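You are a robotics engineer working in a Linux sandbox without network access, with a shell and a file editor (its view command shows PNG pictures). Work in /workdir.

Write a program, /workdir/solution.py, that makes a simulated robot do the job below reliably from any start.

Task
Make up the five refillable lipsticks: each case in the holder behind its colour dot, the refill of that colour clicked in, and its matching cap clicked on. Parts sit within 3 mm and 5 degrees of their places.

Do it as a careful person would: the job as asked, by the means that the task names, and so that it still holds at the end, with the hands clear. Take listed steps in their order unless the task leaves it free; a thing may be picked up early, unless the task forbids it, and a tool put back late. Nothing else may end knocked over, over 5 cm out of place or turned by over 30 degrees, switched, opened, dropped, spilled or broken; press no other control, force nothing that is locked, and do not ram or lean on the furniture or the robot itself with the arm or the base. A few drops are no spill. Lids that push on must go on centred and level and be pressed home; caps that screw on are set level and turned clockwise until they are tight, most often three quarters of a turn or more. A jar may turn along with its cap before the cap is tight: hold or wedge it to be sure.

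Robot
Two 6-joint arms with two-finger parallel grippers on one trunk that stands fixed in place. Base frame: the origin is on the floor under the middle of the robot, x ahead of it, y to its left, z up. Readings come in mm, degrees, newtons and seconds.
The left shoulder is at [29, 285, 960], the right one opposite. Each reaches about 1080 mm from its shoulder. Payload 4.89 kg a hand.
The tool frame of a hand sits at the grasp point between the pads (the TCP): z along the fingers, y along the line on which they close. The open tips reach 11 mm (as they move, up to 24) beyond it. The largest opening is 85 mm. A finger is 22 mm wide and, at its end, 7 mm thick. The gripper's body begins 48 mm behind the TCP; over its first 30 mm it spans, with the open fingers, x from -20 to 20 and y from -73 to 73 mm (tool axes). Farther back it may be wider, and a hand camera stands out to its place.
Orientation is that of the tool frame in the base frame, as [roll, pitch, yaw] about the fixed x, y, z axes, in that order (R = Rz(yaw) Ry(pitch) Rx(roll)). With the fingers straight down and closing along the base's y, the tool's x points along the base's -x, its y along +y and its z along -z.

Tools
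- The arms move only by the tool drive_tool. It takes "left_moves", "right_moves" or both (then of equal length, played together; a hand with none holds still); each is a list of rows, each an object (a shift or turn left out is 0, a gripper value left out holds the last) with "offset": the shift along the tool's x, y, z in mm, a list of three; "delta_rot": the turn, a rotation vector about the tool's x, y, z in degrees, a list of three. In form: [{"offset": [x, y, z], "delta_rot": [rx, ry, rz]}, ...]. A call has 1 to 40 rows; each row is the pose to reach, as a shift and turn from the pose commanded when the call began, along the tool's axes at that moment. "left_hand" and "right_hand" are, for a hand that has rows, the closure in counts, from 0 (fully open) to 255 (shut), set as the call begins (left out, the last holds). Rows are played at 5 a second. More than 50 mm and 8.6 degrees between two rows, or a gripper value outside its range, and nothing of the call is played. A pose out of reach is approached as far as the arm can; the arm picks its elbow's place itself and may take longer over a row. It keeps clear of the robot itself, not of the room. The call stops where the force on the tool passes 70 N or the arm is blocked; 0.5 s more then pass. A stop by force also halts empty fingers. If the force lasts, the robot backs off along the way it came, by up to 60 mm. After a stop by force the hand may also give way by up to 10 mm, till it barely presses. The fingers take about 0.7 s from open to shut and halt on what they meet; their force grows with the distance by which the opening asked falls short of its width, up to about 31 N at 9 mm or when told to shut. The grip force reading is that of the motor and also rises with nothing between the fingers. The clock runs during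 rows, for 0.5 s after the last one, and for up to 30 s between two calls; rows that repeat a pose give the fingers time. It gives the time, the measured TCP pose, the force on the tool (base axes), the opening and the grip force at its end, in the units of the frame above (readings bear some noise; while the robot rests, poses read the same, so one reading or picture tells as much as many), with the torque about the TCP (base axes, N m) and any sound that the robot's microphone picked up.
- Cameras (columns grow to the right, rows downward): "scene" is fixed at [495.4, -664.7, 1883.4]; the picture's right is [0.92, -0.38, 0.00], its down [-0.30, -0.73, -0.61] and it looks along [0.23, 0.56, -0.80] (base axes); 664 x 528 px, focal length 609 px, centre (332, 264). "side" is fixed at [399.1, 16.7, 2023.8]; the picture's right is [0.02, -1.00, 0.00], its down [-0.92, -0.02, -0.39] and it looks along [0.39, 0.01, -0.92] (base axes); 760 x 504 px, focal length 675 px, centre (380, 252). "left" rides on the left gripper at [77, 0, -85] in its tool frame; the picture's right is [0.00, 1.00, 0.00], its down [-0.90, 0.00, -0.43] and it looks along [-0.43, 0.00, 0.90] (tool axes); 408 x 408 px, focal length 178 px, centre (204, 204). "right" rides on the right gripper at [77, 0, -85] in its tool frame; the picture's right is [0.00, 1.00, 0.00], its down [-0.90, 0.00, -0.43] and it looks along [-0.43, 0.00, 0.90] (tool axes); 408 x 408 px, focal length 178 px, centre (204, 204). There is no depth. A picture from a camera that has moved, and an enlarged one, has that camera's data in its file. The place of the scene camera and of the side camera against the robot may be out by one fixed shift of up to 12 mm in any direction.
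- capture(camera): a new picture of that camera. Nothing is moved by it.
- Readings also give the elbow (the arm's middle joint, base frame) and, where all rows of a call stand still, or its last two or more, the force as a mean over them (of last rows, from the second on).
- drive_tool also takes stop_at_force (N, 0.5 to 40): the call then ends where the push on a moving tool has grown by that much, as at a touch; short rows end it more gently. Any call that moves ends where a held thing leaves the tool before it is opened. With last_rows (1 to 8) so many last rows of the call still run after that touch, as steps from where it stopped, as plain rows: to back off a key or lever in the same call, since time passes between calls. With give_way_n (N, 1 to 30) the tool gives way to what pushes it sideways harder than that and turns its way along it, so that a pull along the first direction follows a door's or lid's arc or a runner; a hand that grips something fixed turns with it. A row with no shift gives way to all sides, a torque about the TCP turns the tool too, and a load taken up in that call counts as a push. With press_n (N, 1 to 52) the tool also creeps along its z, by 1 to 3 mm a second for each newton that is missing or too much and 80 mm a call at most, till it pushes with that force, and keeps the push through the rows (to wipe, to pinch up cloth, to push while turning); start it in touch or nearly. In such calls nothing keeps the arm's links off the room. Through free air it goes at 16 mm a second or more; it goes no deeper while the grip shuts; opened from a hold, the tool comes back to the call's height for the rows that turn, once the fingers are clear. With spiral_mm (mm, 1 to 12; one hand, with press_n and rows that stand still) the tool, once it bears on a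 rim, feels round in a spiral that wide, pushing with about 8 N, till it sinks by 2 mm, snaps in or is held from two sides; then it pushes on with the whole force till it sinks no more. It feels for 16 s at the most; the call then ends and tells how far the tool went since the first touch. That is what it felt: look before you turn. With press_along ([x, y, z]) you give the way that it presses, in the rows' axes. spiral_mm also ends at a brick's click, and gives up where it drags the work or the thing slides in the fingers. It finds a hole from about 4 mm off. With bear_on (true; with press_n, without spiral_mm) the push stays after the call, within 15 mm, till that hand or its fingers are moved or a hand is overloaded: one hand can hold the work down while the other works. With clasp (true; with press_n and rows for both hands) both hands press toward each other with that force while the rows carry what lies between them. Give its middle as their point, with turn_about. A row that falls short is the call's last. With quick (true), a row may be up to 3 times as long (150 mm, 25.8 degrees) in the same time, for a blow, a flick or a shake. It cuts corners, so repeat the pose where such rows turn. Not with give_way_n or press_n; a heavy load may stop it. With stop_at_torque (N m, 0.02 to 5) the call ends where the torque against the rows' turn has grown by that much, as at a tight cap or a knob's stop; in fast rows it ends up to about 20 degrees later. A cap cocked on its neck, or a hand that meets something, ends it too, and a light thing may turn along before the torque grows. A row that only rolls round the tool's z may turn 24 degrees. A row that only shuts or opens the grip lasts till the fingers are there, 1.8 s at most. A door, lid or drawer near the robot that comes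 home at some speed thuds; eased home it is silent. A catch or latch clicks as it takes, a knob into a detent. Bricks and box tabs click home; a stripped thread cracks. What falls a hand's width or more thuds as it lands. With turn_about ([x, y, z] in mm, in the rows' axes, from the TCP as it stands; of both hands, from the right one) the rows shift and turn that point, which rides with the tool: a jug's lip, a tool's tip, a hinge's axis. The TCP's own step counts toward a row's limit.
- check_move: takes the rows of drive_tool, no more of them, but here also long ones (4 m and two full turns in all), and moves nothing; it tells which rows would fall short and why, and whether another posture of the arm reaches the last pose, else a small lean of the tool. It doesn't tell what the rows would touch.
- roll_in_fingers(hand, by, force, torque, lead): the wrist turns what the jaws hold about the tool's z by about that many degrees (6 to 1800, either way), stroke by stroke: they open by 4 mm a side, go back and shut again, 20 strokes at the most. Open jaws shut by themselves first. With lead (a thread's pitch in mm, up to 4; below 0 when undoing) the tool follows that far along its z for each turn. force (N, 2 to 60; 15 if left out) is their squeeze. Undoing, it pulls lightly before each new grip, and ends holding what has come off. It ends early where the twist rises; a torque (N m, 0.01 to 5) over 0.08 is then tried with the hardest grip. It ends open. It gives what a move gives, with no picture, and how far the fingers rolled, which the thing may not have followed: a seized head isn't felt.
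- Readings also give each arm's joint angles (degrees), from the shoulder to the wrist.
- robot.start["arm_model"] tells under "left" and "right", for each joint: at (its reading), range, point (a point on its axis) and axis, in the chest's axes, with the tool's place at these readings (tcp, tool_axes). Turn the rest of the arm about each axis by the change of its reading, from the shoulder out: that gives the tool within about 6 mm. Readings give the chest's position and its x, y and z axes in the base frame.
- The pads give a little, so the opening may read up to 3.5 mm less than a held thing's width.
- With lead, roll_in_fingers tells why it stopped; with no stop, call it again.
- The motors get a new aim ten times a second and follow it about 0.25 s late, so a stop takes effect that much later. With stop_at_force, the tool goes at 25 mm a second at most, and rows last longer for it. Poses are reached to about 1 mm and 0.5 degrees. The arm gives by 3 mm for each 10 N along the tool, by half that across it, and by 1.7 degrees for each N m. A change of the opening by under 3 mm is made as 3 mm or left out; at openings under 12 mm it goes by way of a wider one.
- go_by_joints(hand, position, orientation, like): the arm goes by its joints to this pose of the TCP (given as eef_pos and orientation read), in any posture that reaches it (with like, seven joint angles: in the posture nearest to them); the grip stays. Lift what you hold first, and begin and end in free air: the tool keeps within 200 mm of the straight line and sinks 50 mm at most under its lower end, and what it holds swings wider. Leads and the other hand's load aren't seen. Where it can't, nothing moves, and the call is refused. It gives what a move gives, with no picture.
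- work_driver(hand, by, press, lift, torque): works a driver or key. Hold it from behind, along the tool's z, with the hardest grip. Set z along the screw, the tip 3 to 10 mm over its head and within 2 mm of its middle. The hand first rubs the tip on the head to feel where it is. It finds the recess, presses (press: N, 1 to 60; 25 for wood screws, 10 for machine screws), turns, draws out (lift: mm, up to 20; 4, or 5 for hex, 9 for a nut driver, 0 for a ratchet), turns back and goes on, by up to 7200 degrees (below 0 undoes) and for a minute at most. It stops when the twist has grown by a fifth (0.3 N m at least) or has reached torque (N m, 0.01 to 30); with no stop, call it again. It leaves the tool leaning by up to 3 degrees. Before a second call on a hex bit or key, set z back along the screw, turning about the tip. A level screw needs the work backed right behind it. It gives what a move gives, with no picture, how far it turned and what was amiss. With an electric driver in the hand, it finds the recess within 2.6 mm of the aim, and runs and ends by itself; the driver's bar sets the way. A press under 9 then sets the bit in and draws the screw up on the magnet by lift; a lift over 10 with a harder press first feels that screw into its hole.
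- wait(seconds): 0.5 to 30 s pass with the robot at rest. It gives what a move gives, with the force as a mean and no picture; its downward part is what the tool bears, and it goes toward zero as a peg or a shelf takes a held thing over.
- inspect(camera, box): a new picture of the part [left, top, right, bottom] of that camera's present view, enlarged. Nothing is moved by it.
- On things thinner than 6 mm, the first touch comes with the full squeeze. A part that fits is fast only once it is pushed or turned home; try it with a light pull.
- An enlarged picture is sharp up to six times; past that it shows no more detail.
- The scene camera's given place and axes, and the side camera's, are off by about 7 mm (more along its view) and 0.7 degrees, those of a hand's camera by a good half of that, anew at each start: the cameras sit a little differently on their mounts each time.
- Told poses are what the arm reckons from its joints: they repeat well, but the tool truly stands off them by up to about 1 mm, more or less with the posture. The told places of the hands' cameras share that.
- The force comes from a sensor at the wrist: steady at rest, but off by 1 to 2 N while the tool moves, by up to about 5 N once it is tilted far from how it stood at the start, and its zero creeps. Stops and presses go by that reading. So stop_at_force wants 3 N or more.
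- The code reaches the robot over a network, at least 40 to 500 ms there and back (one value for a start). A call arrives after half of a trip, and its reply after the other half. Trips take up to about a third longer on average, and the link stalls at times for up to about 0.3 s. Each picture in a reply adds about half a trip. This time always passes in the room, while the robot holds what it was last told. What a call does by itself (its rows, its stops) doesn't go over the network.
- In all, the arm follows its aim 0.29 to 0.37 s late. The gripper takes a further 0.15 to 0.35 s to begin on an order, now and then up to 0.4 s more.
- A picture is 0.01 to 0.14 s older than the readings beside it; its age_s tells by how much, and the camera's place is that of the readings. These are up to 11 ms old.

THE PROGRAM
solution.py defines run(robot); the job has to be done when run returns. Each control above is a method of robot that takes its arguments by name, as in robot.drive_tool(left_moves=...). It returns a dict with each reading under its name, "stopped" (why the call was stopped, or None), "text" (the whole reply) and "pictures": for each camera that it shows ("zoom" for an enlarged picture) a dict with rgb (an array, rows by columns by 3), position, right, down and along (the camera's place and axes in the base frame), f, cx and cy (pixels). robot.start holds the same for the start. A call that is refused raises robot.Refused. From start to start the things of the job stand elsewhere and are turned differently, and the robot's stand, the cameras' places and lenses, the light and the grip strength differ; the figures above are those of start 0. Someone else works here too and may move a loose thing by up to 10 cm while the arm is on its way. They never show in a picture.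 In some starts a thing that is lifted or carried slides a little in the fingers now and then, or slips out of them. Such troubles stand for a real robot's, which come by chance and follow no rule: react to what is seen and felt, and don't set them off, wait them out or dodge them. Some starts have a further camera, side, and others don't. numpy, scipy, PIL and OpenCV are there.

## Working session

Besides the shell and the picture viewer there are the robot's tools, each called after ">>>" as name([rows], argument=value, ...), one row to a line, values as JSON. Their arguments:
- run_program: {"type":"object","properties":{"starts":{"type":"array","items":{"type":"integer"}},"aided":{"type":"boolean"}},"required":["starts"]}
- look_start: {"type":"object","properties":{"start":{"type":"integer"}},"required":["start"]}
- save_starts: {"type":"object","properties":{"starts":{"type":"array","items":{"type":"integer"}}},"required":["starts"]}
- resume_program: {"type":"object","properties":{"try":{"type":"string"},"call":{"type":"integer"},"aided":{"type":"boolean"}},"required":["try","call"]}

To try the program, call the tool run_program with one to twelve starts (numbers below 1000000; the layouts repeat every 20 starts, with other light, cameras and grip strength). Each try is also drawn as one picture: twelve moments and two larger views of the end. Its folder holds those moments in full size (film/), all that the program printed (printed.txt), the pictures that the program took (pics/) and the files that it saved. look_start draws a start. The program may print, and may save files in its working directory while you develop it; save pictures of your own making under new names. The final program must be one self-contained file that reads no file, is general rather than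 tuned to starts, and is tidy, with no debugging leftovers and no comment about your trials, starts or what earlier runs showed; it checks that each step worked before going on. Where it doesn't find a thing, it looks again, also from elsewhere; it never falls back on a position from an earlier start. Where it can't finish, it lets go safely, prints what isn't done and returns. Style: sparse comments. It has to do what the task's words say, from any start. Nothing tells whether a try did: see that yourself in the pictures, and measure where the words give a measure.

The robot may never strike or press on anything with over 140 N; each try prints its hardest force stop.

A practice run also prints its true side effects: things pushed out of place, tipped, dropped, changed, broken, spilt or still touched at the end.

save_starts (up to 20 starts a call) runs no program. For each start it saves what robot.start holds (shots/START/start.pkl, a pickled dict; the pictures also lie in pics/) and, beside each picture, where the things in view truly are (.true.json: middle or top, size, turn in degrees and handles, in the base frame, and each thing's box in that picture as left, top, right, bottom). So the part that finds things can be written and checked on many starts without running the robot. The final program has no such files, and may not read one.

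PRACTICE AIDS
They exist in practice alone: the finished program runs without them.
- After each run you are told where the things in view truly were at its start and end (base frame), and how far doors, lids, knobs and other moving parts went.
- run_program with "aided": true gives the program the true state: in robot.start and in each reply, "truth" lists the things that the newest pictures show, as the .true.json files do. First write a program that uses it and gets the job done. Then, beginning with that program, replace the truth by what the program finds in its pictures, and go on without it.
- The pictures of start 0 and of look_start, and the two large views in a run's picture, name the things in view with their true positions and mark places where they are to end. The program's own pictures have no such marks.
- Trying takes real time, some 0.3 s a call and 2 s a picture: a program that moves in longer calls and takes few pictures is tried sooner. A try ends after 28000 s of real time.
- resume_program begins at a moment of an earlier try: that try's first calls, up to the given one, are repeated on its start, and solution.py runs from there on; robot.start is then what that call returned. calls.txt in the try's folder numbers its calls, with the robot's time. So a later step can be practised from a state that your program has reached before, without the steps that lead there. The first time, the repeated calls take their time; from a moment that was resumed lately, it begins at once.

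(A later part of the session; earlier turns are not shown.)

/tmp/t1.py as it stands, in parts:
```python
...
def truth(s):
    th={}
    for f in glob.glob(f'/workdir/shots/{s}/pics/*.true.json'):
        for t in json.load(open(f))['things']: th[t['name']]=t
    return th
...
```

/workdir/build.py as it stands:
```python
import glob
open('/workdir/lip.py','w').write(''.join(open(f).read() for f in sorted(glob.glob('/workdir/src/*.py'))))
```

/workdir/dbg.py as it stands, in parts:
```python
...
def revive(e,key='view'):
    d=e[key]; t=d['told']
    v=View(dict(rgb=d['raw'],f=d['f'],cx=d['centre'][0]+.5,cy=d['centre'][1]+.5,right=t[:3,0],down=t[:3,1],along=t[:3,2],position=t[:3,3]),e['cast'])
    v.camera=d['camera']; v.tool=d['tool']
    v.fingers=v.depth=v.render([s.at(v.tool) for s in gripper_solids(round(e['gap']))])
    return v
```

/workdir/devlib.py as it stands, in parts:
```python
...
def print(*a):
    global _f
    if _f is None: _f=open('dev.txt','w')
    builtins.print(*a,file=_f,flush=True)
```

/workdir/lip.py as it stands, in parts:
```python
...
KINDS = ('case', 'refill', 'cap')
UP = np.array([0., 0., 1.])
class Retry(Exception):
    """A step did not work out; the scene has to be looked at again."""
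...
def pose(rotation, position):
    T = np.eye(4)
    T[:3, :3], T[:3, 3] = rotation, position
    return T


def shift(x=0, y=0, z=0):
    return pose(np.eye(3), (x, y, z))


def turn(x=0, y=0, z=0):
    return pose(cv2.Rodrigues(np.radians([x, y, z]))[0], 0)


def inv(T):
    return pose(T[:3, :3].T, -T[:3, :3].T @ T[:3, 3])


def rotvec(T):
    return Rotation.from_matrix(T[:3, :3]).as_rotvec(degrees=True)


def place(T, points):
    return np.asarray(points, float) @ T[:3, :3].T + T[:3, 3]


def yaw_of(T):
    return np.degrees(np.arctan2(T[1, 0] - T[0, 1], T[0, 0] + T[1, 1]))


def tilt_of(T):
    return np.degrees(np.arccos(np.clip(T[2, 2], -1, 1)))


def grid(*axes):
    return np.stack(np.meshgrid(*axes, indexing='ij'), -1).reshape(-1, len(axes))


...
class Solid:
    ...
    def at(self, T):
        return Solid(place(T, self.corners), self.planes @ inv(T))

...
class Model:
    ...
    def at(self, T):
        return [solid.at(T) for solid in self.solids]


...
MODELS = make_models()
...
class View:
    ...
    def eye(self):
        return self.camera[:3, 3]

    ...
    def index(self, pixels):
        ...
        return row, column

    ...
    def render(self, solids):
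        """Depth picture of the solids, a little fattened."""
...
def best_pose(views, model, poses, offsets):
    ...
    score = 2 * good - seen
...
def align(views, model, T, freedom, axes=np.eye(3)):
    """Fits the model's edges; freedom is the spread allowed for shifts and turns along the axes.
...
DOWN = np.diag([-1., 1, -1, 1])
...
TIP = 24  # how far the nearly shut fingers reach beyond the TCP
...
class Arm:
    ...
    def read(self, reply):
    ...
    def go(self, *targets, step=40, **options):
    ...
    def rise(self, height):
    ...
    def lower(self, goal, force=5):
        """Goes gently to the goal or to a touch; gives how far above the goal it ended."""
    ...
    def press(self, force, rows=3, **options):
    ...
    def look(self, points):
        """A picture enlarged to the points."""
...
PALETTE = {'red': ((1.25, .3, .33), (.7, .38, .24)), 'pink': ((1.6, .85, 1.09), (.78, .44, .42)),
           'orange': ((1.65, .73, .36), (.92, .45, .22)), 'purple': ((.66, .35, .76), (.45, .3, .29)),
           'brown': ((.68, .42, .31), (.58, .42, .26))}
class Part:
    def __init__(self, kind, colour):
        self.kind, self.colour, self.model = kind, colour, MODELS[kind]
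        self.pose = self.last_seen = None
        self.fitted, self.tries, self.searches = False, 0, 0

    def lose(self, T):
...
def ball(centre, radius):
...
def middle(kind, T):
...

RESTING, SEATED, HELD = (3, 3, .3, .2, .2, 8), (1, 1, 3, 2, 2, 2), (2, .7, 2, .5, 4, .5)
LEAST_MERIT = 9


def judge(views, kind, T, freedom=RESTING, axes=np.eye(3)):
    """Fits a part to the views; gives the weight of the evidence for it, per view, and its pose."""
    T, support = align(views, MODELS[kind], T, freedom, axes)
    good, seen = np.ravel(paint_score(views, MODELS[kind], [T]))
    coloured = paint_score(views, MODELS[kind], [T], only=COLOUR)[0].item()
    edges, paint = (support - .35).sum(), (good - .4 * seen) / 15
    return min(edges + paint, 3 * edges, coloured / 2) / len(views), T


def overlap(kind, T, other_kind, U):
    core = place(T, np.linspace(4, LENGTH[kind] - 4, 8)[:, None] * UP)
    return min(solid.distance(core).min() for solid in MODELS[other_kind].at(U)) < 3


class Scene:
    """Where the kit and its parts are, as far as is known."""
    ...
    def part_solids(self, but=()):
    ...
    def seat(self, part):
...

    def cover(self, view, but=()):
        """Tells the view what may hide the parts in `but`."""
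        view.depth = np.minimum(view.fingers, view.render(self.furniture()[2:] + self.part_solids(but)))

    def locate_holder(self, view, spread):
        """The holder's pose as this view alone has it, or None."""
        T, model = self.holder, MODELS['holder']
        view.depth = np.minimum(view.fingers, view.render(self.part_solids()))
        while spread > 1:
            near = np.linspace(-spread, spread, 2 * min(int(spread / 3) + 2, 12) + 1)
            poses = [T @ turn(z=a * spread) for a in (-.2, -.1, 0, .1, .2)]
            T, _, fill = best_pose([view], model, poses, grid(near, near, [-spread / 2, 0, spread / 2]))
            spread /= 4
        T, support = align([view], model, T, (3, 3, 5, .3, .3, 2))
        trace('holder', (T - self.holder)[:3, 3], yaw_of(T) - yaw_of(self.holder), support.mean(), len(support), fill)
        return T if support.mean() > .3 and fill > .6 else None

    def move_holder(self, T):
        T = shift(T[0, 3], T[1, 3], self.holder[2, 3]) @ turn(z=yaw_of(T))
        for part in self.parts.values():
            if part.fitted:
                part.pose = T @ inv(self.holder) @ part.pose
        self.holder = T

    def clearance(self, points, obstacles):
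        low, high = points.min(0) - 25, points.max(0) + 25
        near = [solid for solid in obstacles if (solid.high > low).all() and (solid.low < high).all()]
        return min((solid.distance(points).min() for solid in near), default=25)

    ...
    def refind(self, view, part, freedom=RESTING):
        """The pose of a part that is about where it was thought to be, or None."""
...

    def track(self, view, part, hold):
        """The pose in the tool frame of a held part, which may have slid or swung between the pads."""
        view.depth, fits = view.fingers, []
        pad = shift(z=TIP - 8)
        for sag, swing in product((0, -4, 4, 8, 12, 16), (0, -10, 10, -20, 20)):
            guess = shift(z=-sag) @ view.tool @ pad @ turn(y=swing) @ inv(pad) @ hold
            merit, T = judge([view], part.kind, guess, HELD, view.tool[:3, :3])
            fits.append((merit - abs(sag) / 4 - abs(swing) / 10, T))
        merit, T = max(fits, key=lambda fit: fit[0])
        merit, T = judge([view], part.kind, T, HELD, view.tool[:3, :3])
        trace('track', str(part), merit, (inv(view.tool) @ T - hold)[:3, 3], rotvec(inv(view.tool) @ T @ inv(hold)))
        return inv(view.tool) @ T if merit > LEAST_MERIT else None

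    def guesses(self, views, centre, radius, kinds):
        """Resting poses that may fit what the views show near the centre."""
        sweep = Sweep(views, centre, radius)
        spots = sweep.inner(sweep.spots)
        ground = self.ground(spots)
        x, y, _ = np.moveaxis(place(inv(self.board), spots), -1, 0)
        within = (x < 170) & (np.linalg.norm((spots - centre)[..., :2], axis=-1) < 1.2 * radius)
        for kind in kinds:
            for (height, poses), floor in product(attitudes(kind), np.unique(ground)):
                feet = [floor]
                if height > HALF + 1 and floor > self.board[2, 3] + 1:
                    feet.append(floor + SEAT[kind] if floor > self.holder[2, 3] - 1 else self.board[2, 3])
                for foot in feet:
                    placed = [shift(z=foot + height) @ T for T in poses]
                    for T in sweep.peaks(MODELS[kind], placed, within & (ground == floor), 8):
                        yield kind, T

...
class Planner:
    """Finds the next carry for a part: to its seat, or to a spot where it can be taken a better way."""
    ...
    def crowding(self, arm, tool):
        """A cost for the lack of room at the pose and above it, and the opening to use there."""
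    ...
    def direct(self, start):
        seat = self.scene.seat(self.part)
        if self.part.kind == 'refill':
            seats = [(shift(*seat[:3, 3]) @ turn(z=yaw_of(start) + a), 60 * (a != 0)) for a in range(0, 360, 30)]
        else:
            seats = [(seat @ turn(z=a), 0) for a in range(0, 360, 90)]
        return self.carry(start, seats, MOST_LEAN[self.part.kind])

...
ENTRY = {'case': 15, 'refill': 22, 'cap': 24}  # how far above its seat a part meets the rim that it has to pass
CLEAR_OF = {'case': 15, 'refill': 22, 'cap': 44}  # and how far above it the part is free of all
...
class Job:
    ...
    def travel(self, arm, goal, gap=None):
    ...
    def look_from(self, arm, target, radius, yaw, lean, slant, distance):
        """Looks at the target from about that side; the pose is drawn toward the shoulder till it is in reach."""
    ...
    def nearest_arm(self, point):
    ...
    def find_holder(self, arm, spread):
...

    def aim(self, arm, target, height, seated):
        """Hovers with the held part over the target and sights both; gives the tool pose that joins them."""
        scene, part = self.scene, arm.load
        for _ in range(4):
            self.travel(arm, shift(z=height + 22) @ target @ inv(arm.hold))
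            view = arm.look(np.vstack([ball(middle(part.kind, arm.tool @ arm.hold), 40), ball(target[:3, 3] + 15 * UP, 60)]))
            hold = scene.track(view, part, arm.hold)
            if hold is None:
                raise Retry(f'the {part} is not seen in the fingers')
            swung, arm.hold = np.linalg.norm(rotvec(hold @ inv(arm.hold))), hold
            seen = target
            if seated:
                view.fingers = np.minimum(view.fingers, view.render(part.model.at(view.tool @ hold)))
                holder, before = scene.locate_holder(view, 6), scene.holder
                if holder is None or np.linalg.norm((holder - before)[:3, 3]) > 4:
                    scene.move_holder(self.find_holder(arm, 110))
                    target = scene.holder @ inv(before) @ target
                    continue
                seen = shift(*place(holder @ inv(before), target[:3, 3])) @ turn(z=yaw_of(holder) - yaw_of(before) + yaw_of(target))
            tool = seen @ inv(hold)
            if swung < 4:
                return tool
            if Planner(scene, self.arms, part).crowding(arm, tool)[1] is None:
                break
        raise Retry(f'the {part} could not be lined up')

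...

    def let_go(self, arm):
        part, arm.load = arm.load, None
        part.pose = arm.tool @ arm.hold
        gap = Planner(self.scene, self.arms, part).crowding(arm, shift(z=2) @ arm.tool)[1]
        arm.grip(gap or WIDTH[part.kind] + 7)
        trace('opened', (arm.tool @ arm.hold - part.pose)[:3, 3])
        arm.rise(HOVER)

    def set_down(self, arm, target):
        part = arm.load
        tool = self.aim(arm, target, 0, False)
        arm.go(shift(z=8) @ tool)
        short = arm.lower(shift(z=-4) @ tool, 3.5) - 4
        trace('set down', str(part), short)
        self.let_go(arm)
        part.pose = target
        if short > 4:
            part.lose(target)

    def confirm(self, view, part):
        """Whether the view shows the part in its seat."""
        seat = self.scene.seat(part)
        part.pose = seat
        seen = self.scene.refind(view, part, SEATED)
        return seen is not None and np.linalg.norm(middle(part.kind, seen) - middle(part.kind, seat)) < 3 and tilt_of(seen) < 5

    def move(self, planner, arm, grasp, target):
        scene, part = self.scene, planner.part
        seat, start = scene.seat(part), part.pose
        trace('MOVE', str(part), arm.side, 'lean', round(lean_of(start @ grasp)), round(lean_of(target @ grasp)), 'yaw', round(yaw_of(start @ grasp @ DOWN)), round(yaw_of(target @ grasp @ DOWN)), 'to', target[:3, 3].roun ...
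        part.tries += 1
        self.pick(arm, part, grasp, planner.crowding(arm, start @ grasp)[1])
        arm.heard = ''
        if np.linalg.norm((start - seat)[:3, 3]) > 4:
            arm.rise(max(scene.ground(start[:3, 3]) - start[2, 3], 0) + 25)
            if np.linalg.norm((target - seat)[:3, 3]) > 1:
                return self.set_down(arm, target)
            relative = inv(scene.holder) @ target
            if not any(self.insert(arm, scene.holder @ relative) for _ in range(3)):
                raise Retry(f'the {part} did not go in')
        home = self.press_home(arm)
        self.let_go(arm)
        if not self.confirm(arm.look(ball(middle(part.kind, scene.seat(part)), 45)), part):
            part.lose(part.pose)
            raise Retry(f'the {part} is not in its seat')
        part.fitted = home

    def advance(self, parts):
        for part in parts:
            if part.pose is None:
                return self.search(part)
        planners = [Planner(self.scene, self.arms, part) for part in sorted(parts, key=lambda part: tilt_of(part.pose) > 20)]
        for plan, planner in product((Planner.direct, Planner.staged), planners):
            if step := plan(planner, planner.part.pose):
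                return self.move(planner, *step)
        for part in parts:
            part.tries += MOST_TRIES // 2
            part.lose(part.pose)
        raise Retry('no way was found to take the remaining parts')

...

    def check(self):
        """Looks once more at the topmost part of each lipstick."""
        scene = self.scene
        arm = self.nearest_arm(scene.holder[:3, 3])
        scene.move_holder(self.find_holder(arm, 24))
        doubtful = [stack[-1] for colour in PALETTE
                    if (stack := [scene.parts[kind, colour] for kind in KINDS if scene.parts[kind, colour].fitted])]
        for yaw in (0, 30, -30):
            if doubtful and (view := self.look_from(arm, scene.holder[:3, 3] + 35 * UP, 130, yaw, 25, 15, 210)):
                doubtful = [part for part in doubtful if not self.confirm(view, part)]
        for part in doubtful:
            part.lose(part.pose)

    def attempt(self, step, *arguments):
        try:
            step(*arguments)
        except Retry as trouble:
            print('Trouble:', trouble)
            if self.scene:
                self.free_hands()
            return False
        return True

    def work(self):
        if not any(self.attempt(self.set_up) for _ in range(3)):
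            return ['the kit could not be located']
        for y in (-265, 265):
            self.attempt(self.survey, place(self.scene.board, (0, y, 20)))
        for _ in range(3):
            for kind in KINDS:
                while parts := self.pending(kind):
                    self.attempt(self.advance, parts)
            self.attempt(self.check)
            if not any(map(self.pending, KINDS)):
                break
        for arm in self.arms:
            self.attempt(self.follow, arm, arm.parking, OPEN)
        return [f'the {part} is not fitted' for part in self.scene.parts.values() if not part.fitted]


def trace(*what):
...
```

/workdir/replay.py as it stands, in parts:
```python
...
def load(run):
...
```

```bash
cd /workdir && python3 - <<'EOF'
def rep(f,a,b,end=None):
    s=open(f).read(); i=s.index(a); j=s.index(end,i) if end else i+len(a)
    open(f,'w').write(s[:i]+b+s[j:])
f='src/e_scene.py'
rep(f,"        self.fitted, self.tries, self.searches = False, 0, 0\n","        self.fitted = self.clicked = False\n        self.tries = self.searches = 0\n")
rep(f,"RESTING, SEATED, HELD = ","RESTING, SEATED, HELD = (3, 3, .3, .2, .2, 8), (1.5, 1.5, .5, 1, 1, 2), (.3, .7, 3, .4, 4, .4)\n","LEAST_MERIT")
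rep(f,"def judge(views, kind, T, freedom=RESTING, axes=np.eye(3)):","def judge(views, kind, T, freedom=RESTING):")
rep(f,"align(views, MODELS[kind], T, freedom, axes)","align(views, MODELS[kind], T, freedom)")
rep(f,"    def cover(self","""    def stack(self, colour):
        return [self.parts[kind, colour] for kind in KINDS]

    def cover(self""")
rep(f,"    def locate_holder(self","""    def locate_holder(self, view, spread, level=False):
        \"\"\"The holder's pose as this view alone has it, or None; with level, its height is taken as known.\"\"\"
        T, model = self.holder, MODELS['holder']
        view.depth = np.minimum(view.fingers, view.render(self.part_solids()))
        while spread > 1:
            near = np.linspace(-spread, spread, 2 * min(int(spread / 3) + 2, 12) + 1)
            poses = [T @ turn(z=a * spread) for a in (-.2, -.1, 0, .1, .2)]
            T, _, fill = best_pose([view], model, poses, grid(near, near, [0] if level else [-spread / 2, 0, spread / 2]))
            spread /= 4
        T, support = align([view], model, T, (3, 3, .5 if level else 5, .3, .3, 2))
        trace('holder', (T - self.holder)[:3, 3], yaw_of(T) - yaw_of(self.holder), support.mean(), len(support), fill)
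        return T if support.mean() > .4 and fill > .6 else None

""","    def move_holder")
rep(f,"    def clearance(self","""    def follow_holder(self, view):
        \"\"\"Takes up a small shift of the holder; gives whether the view shows it near its known place.\"\"\"
        T = self.locate_holder(view, 8, level=True)
        if T is not None:
            self.move_holder(T)
        return T is not None

    def clearance(self""")
rep(f,"    def track(self","""    def shows_seated(self, view, part):
        part.pose = self.seat(part)
        seen = self.refind(view, part, SEATED)
        return seen is not None and tilt_of(seen) < 5 and np.linalg.norm(middle(part.kind, seen) - middle(part.kind, part.pose)) < 3

""","    def guesses")
rep(f,"def overlap(","""def track(view, part, hold):
    \"\"\"The pose in the tool frame of a held part, and whether it has plainly slid or swung between the pads.\"\"\"
    view.depth, fits = view.fingers, []
    pad, axes = view.tool @ shift(z=TIP - 8), turn(z=yaw_of(view.tool @ DOWN))[:3, :3]
    for sag, swing in product((0, -3, 3, 6, 9, 12, 15), (0, -8, 8, -16, 16, -25, 25)):
        guess = shift(z=-sag) @ pad @ turn(y=swing) @ inv(pad) @ view.tool @ hold
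        T, support = align([view], part.model, guess, HELD, axes)
        fits.append(((support - .35).sum() - 6 * bool(sag or swing), inv(view.tool) @ T))
    merit, seen = max(fits, key=lambda fit: fit[0])
    slide, swing = middle(part.kind, seen) - middle(part.kind, hold), rotvec(seen @ inv(hold))[1]
    trace('track', str(part), fits[0][0], merit, slide, swing)
    if merit < 5:
        return hold, False
    if np.hypot(slide[0], slide[2]) > 1.8 or abs(swing) > 3:
        return seen, True
    return shift(y=slide[1]) @ hold, False


def overlap(""")
f='src/f_plan.py'
rep(f,"        if self.part.kind == 'refill':\n            seats","""        loose = [part for part in self.scene.parts.values() if part.pose is not None and not part.fitted]
        if any(overlap(self.part.kind, seat, part.kind, part.pose) for part in loose if part is not self.part):
            return None
        if self.part.kind == 'refill':
            seats""")
f='src/g_job.py'
rep(f,"    def aim(self","""    def aim(self, arm, target, seated):
        \"\"\"Hovers with the held part over the target and sights both; gives the tool pose that joins them.\"\"\"
        scene, part = self.scene, arm.load
        on_holder = inv(scene.holder) @ target
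        for _ in range(4):
            self.travel(arm, shift(z=22 + CLEAR_OF[part.kind] * seated) @ target @ inv(arm.hold))
            view = arm.look(np.vstack([ball(middle(part.kind, arm.tool @ arm.hold), 40), ball(target[:3, 3] + 15 * UP, 60)]))
            trace('inhand', arm, view, part)
            arm.hold, slipped = track(view, part, arm.hold)
            view.fingers = np.minimum(view.fingers, view.render(part.model.at(view.tool @ arm.hold)))
            found = not seated or scene.follow_holder(view)
            if not found:
                scene.move_holder(self.find_holder(arm, 110))
            if seated:
                target = scene.holder @ on_holder
            tool = target @ inv(arm.hold)
            if found and not slipped:
                return tool
            if Planner(scene, self.arms, part).crowding(arm, tool)[1] is None:
                break
        raise Retry(f'the {part} could not be lined up')

    def insert(self, arm, seat):
        \"\"\"Lowers the held part into its seat; gives whether it got past the rim.\"\"\"
        kind = arm.load.kind
        tool = self.aim(arm, seat, True)
        arm.go(shift(z=CLEAR_OF[kind] + 6) @ tool)
        arm.heard = ''
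        short = arm.lower(shift(z=-2) @ tool) - 2
        trace('lowered', kind, short, (arm.tool - tool)[:2, 3])
        if abs(short - ENTRY[kind]) < 6:
            arm.press(8, spiral_mm=3)
            short = (arm.tool - tool)[2, 3]
            trace('spiral', kind, short, (arm.tool - tool)[:2, 3])
        if short > ENTRY[kind] - 6:
            arm.rise(CLEAR_OF[kind] + 22 - short)
            return False
        return True

    def press_home(self, arm):
        part = arm.load
        if part.kind == 'case':
            return arm.press(6)
        for force in (18, 20, 24):
            if 'snap' not in arm.heard:
                before = arm.tool
                arm.press(force, rows=5)
                trace('pressed', force, arm.heard, (arm.tool - before)[:3, 3])
        part.clicked |= 'snap' in arm.heard

""","    def let_go")
rep(f,"self.aim(arm, target, 0, False)","self.aim(arm, target, False)")
rep(f,"    def confirm(self","","    def move(self")
rep(f,"            if not any(self.insert","""            if not any(self.insert(arm, scene.holder @ relative) for _ in range(3)):
                raise Retry(f'the {part} did not go in')
        self.press_home(arm)
        self.let_go(arm)
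        part.pose, part.fitted = scene.seat(part), True
        view = arm.look(ball(middle(part.kind, part.pose), 60))
        if not (scene.follow_holder(view) and scene.shows_seated(view, part)):
            self.check([part.colour])
        if part.fitted and part.kind != 'case' and not part.clicked:
            part.fitted = False
            raise Retry(f'the {part} did not click')
        for upper in scene.stack(part.colour):
            if part.fitted and upper.clicked:
                upper.pose, upper.fitted = scene.seat(upper), True

""","    def advance")
rep(f,"    def check(self","""    def check(self, colours):
        \"\"\"Looks at the topmost fitted part of each colour, and gives up those that are not in their seats.\"\"\"
        scene = self.scene
        arm = self.nearest_arm(scene.holder[:3, 3])
        scene.move_holder(self.find_holder(arm, 24))
        doubtful = [fitted[-1] for colour in colours if (fitted := [part for part in scene.stack(colour) if part.fitted])]
        for yaw in (0, 30, -30):
            if doubtful and (view := self.look_from(arm, scene.holder[:3, 3] + 35 * UP, 130, yaw, 25, 15, 210)):
                scene.follow_holder(view)
                doubtful = [part for part in doubtful if not scene.shows_seated(view, part)]
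        for top in doubtful:
            print(f'The {top} is not in its seat.')
            for part in scene.stack(top.colour):
                if part is top or part.fitted and top.clicked:
                    part.lose(part.pose)

""","    def attempt")
rep(f,"                    self.attempt(self.advance, parts)\n            self.attempt(self.check)","""                    if not self.attempt(self.advance, parts) and kind != 'case':
                        self.attempt(self.check, PALETTE)
            self.attempt(self.check, PALETTE)""")
EOF
python3 build.py && cat > t8.py <<'EOF'
from dbg import *
import lip,sys
log=[]
lip.trace=lambda *a: log.append(a)
for run in sys.argv[1:]:
    for e in pickle.load(open(f'v/refind_013_start{run}.pkl','rb')):
        if e['what']!='seat': continue
        v=revive(e); sc=Scene(e['board']); sc.holder=e['holder']; sc.pockets=e['pockets']
        for k,(p,f) in e['parts'].items(): sc.parts[k].pose,sc.parts[k].fitted=p,f
        part=sc.parts[e['part']]; part.fitted=True; log.clear()
        h=sc.follow_holder(v); ok=sc.shows_seated(v,part)
        r=log[1]
        if not(h and ok) or r[2]<22 or np.linalg.norm(r[3])>1.6 or log[0][3]<.55: print(run,e['n'],str(part),h,ok,'H',log[0][1],'%.2f %.2f %d %.2f'%log[0][2:],'| %.0f'%r[2],r[3],r[4].round(1))
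EOF
python3 t8.py 17 1 0 10
```

```text
17 135 red refill False True H [10.25  4.9  -0.01] -0.14 0.09 104 0.74 | 46 [-1.68  0.55  0.05] [0.1 0.3 0.1]
17 298 purple cap True True H [0.34 0.43 0.1 ] -0.04 0.83 399 0.92 | 60 [-2.35  0.2   0.22] [ 0.4  1.  -0.2]
17 300 pink cap True True H [0.55 0.43 0.2 ] 0.06 0.83 397 0.93 | 67 [ 1.5   0.78 -0.42] [ 0.9 -0.8  0.7]
17 300 purple cap True True H [0.55 0.43 0.2 ] 0.06 0.83 397 0.93 | 68 [-2.26  0.39  0.22] [1.2 1.5 2.1]
1 732 orange cap True True H [-0.62  2.49  0.13] -0.49 0.62 185 0.97 | 52 [ 1.4  -0.68 -0.59] [-0.1 -0.7  0.3]
1 772 pink cap True True H [0.45 0.04 0.11] -0.10 0.77 408 0.94 | 60 [-1.6  -0.81  0.01] [-0.4  1.   0.8]
1 772 orange refill True False H [0.45 0.04 0.11] -0.10 0.77 408 0.94 | -1 [0. 0. 0.] [0. 0. 0.]
1 772 purple cap True True H [0.45 0.04 0.11] -0.10 0.77 408 0.94 | 50 [-2.21  0.4   0.18] [0.3 1.3 0.5]
1 772 brown case True False H [0.45 0.04 0.11] -0.10 0.77 408 0.94 | -14 [-1.71 -2.81 -0.16] [-0.1 -0.2 -0.2]
1 774 orange refill True False H [ 0.86 -0.25  0.11] -0.05 0.80 403 0.95 | -1 [-2.76 -0.3  -0.01] [-0.  -0.1 -0. ]
1 774 brown case True False H [ 0.86 -0.25  0.11] -0.05 0.80 403 0.95 | -3 [-0.78 -3.39 -0.06] [-0.1  0.1 -1.3]
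1 776 orange refill True False H [ 0.66 -0.18  0.03] -0.14 0.79 396 0.97 | -0 [-2.58  0.05  0.01] [ 0.  -0.2  0. ]
1 776 brown case True False H [ 0.66 -0.18  0.03] -0.14 0.79 396 0.97 | -12 [-0.43  3.45 -0.07] [ 0.3 -0.2 -0.7]
1 908 red cap True True H [ 1.72 -0.29 -0.3 ] -0.02 0.55 145 0.94 | 57 [ 0.67 -0.39 -0.38] [ 0.2 -0.3  0.2]
1 985 pink cap True True H [ 0.39 -0.27  0.17] 0.01 0.72 458 0.94 | 57 [-1.95 -0.87  0.27] [-0.4  1.1  0.8]
1 985 orange case True True H [ 0.39 -0.27  0.17] 0.01 0.72 458 0.94 | 24 [ 1.77 -0.46  0.17] [ 0.2  0.3 -0.9]
10 412 pink cap True True H [ 0.01 -0.27  0.04] -0.07 0.83 399 0.95 | 65 [-1.59 -0.61  0.19] [-0.5  0.7  0.3]
10 414 purple cap True True H [-0.28 -0.19 -0.07] -0.10 0.84 402 0.97 | 59 [-1.98 -0.44  0.07] [-0.4  1.5  0.5]
10 416 pink cap True True H [-0.11 -0.24  0.1 ] -0.07 0.85 401 0.97 | 63 [-2.13  0.44  0.19] [ 0.   1.5 -0.8]
10 416 purple cap True True H [-0.11 -0.24  0.1 ] -0.07 0.85 401 0.97 | 58 [ 1.81 -0.9  -0.66] [-1.  -1.4 -0.9]
10 624 red refill True False H [ 0.39 -0.03  0.04] -0.09 0.84 396 0.95 | -1 [0. 0. 0.] [0. 0. 0.]
10 624 orange refill True False H [ 0.39 -0.03  0.04] -0.09 0.84 396 0.95 | -1 [0. 0. 0.] [0. 0. 0.]
10 624 purple refill True False H [ 0.39 -0.03  0.04] -0.09 0.84 396 0.95 | -1 [0. 0. 0.] [0. 0. 0.]
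10 624 brown cap True True H [ 0.39 -0.03  0.04] -0.09 0.84 396 0.95 | 50 [-2.15  1.79  0.05] [ 1.2  1.6 -1.4]
10 626 red refill True False H [ 0.16 -0.26  0.1 ] -0.11 0.84 402 0.97 | -1 [0. 0. 0.] [0. 0. 0.]
10 626 orange refill True False H [ 0.16 -0.26  0.1 ] -0.11 0.84 402 0.97 | -1 [0. 0. 0.] [0. 0. 0.]
10 626 purple refill True False H [ 0.16 -0.26  0.1 ] -0.11 0.84 402 0.97 | -1 [0. 0. 0.] [0. 0. 0.]
10 628 red refill True False H [ 0.27 -0.29  0.01] -0.09 0.84 396 0.97 | -1 [0. 0. 0.] [0. 0. 0.]
10 628 orange refill True False H [ 0.27 -0.29  0.01] -0.09 0.84 396 0.97 | -1 [0. 0. 0.] [0. 0. 0.]
10 628 purple refill True False H [ 0.27 -0.29  0.01] -0.09 0.84 396 0.97 | -1 [0. 0. 0.] [0. 0. 0.]
10 804 brown cap True True H [ 0.4 -0.2  0. ] -0.11 0.83 402 0.95 | 53 [ 1.45 -0.6  -0.68] [-0.7 -1.5 -0.7]
```

```bash
cd /workdir && cat > edit.py <<'EOF'
def rep(f,a,b,end=None):
    f='/workdir/'+f
    s=open(f).read(); i=s.index(a); j=s.index(end,i) if end else i+len(a)
    open(f,'w').write(s[:i]+b+s[j:])
EOF
python3 - <<'EOF'
from edit import rep
f='src/e_scene.py'
rep(f,"            T, _, fill = best_pose([view], model, poses","""            T = best_pose([view], model, poses, grid(near, near, [0] if level else [-spread / 2, 0, spread / 2]))[0]
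            spread /= 4
        T, support = max((align([view], model, guess, (3, 3, .5 if level else 5, .3, .3, 2)) for guess in (T, self.holder)),
                         key=lambda fit: fit[1].sum())
        fill = best_pose([view], model, [T], np.zeros((1, 3)))[2]
""","        trace('holder'")
rep(f,"middle(part.kind, part.pose)) < 3","middle(part.kind, part.pose)) < 4.5")
EOF
python3 build.py && cat > t9.py <<'EOF'
from dbg import *
import lip,sys
log=[]
lip.trace=lambda *a: log.append(a)
S=[]
for run in sys.argv[1:]:
    b=pickle.load(open(f'v/refind_013_start{run}.pkl','rb'))[0]
    for e in pickle.load(open(f'v/track_013_start{run}.pkl','rb')):
        v=revive(e); sc=Scene(b['board']); sc.holder=e['holder']; sc.pockets=b['pockets']
        for k,p in e['parts'].items(): sc.parts[k].pose=p
        part=sc.parts[e['part']]
        if np.linalg.norm(((v.tool@e['hold'])-sc.seat(part))[:2,3])>8: continue
        v.fingers=np.minimum(v.fingers,v.render(part.model.at(v.tool@e['hold'])))
        log.clear(); A=sc.locate_holder(v,8,True); l=log[0]
        res=[]
        for d in ((5,3,2),(-4,-5,-2),(0,20,0),(15,0,0),(0,46,0)):
            sc.holder=shift(d[0],d[1])@e['holder']@turn(z=d[2]); B=sc.locate_holder(v,8,True)
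            res.append(None if B is None or A is None else round(float(np.linalg.norm((B-A)[:3,3])),1))
        S.append(l[3:])
        if A is None or l[3]<.55 or any(r is None or r>.5 for r in res[:2]) or any(r is not None and r>.5 for r in res[2:4]): print(run,e['n'],str(part),l[1],'%.2f %.2f %d %.2f'%l[2:],res)
print(np.percentile(S,[0,10,50],axis=0),len(S))
EOF
python3 t9.py 17 1 0 10; python3 t8.py 17 | head -2
```

```text
17 97 purple case [-1.06 -0.09  0.06] 0.11 0.75 237 0.99 [0.0, 0.0, None, 1.1, 45.9]
1 205 brown case [-0.91 -0.86  0.18] -0.43 0.53 164 0.99 [0.0, 0.0, None, None, 45.8]
1 272 pink refill [-0.33 -2.44  0.15] -0.86 0.65 280 0.97 [0.0, 0.0, None, 0.9, 46.0]
1 620 brown refill [-1.4   2.76  0.13] -0.44 0.55 186 1.00 [0.0, 0.0, None, None, None]
10 86 orange case [-0.23 -0.05  0.19] -0.06 0.73 269 0.98 [0.0, 0.0, 21.5, None, 46.0]
10 402 orange cap [-0.57 -2.55 -0.15] -0.31 0.55 284 0.97 [0.0, 0.0, None, None, 46.0]
[[  0.53 141.     0.85]
 [  0.58 186.     0.92]
 [  0.66 225.5    0.99]] 114
17 298 purple cap True True H [0.34 0.43 0.1 ] -0.04 0.83 399 0.92 | 60 [-2.35  0.2   0.22] [ 0.4  1.  -0.2]
17 300 pink cap True True H [0.55 0.42 0.2 ] 0.06 0.83 397 0.93 | 67 [ 1.44  0.81 -0.41] [ 0.9 -0.8  0.8]
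```

```bash
cd /workdir && python3 - <<'EOF'
from edit import rep
rep('src/e_scene.py',"support.mean() > .4 and","support.mean() > .45 and")
EOF
python3 build.py && cat > stub.py <<'EOF'
import sys, pickle, time, traceback
sys.path.insert(0, '/workdir')
import numpy as np
import lip
np.set_printoptions(precision=2, suppress=True, linewidth=200)
LIMIT = 950

class Rec:
    def __init__(self, robot):
        self._r = robot; self.Refused = robot.Refused; self.n = 0; self.t = 0; self.job = None; self.inhand = {}
        self.f = open('rec.pkl', 'wb'); self.log = open('dev.txt', 'w'); self.views = open('inhand.pkl', 'wb')
        self.truth = {}; self.note(robot.start); self.t0 = robot.start['t']
        pickle.dump(('start', {}, robot.start), self.f)
        self.start = {k: v for k, v in robot.start.items() if k != 'truth'}
    def note(self, r):
        held = {f'{a.load.colour} lipstick {a.load.kind}': a for a in (self.job.arms if self.job else []) if a.load}
        self.inhand = {k: v for k, v in self.inhand.items() if k in held}
        for t in r.get('truth') or []:
            old = self.truth.get(t['name'])
            if t['name'] in held and held[t['name']].side + '_eef_pos' in r:
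                s = held[t['name']].side
                T = lip.pose(lip.Rotation.from_euler('xyz', r[s + '_orientation'], degrees=True).as_matrix(), r[s + '_eef_pos'])
                p = lip.place(lip.inv(T), t['centre']); tl = abs(t.get('tilt', 0) - lip.tilt_of(T @ held[t['name']].hold))
                q = self.inhand.setdefault(t['name'], (p, tl))
                if np.linalg.norm(p - q[0]) > 2 or abs(tl - q[1]) > 2.5:
                    self.say('      TRUE SLIP', t['name'], (p - q[0]).round(1), 'tilt', t.get('tilt'), 'off', round(tl), t['centre']); self.inhand[t['name']] = p, tl
            elif old and 'centre' in t and (np.abs(np.subtract(old['centre'], t['centre'])).max() > 2.5 or abs(old.get('tilt',0)-t.get('tilt',0)) > 2.5):
                self.say('      TRUE MOVED', t['name'], np.subtract(t['centre'], old['centre']), t['centre'], t.get('yaw'), t.get('tilt'))
            self.truth[t['name']] = t
    def say(self, *a):
        if a[0] == 'inhand':
            _, arm, v, part = a
            pickle.dump(dict(n=self.n, part=(part.kind, part.colour), hold=arm.hold, cast=arm.cast, gap=arm.gap, side=arm.side, truth=self.truth.get(f'{part.colour} lipstick {part.kind}'),
                             view=dict(raw=v.raw, f=v.f, centre=v.centre, camera=v.camera, told=v.told, tool=v.tool)), self.views); self.views.flush()
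            return
        print(f'[{self.n} {self.t:.0f}s]', *[round(float(x), 2) if isinstance(x, (float, np.floating)) else x for x in a], file=self.log, flush=True)
    def __getattr__(self, name):
        def call(**kw):
            if self.t - self.t0 > LIMIT: raise TimeoutError('dev limit')
            self.n += 1
            r = getattr(self._r, name)(**kw)
            pickle.dump((name, kw, {k: v for k, v in r.items() if k != 'pictures' or name != 'drive_tool'}), self.f); self.f.flush()
            self.t = r.get('t', self.t)
            if r.get('stopped') or r.get('heard'):
                why = str(r.get('stopped') or '')
                self.say('    ', name, 'touch' if 'as much as was asked' in why else why[:150], r.get('heard', ''))
            self.note(r)
            return {k: v for k, v in r.items() if k != 'truth'}
        return call

def run(robot):
    rec = Rec(robot)
    lip.trace = lambda *a: rec.say(*a) if a[0] not in ('views', 'dots') else None
    lip.print = lambda *a: (rec.say('PRINT', *a), print(*a))
    init = lip.Job.__init__
    def hook(self, robot):
        init(self, robot); rec.job = self
    lip.Job.__init__ = hook
    t = time.time()
    try:
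        lip.run(rec)
    except Exception:
        rec.say(traceback.format_exc()); print(traceback.format_exc()[-300:])
    rec.say('END real', time.time() - t, 'cpu', time.process_time())
EOF
cp stub.py solution.py; python3 -c "
from replay import *
rec=load('013_start17'); print([ (n,list(r.get('pictures',{}))) for n,k,r in rec[50:56]])"; python3 -m pyflakes lip.py 2>&1 | head; df -h /workdir | tail -1; du -sh runs; git add -A src stub.py >/dev/null; git commit -qm "tracker prior, holder following"
```

```text
[('drive_tool', []), ('drive_tool', []), ('drive_tool', []), ('drive_tool', []), ('inspect', ['zoom']), ('drive_tool', [])]
python3.13: No module named pyflakes
/dev/vda        252G  2.9G   79G   4% /
893M	runs
bash: git: command not found
bash: git: command not found
```

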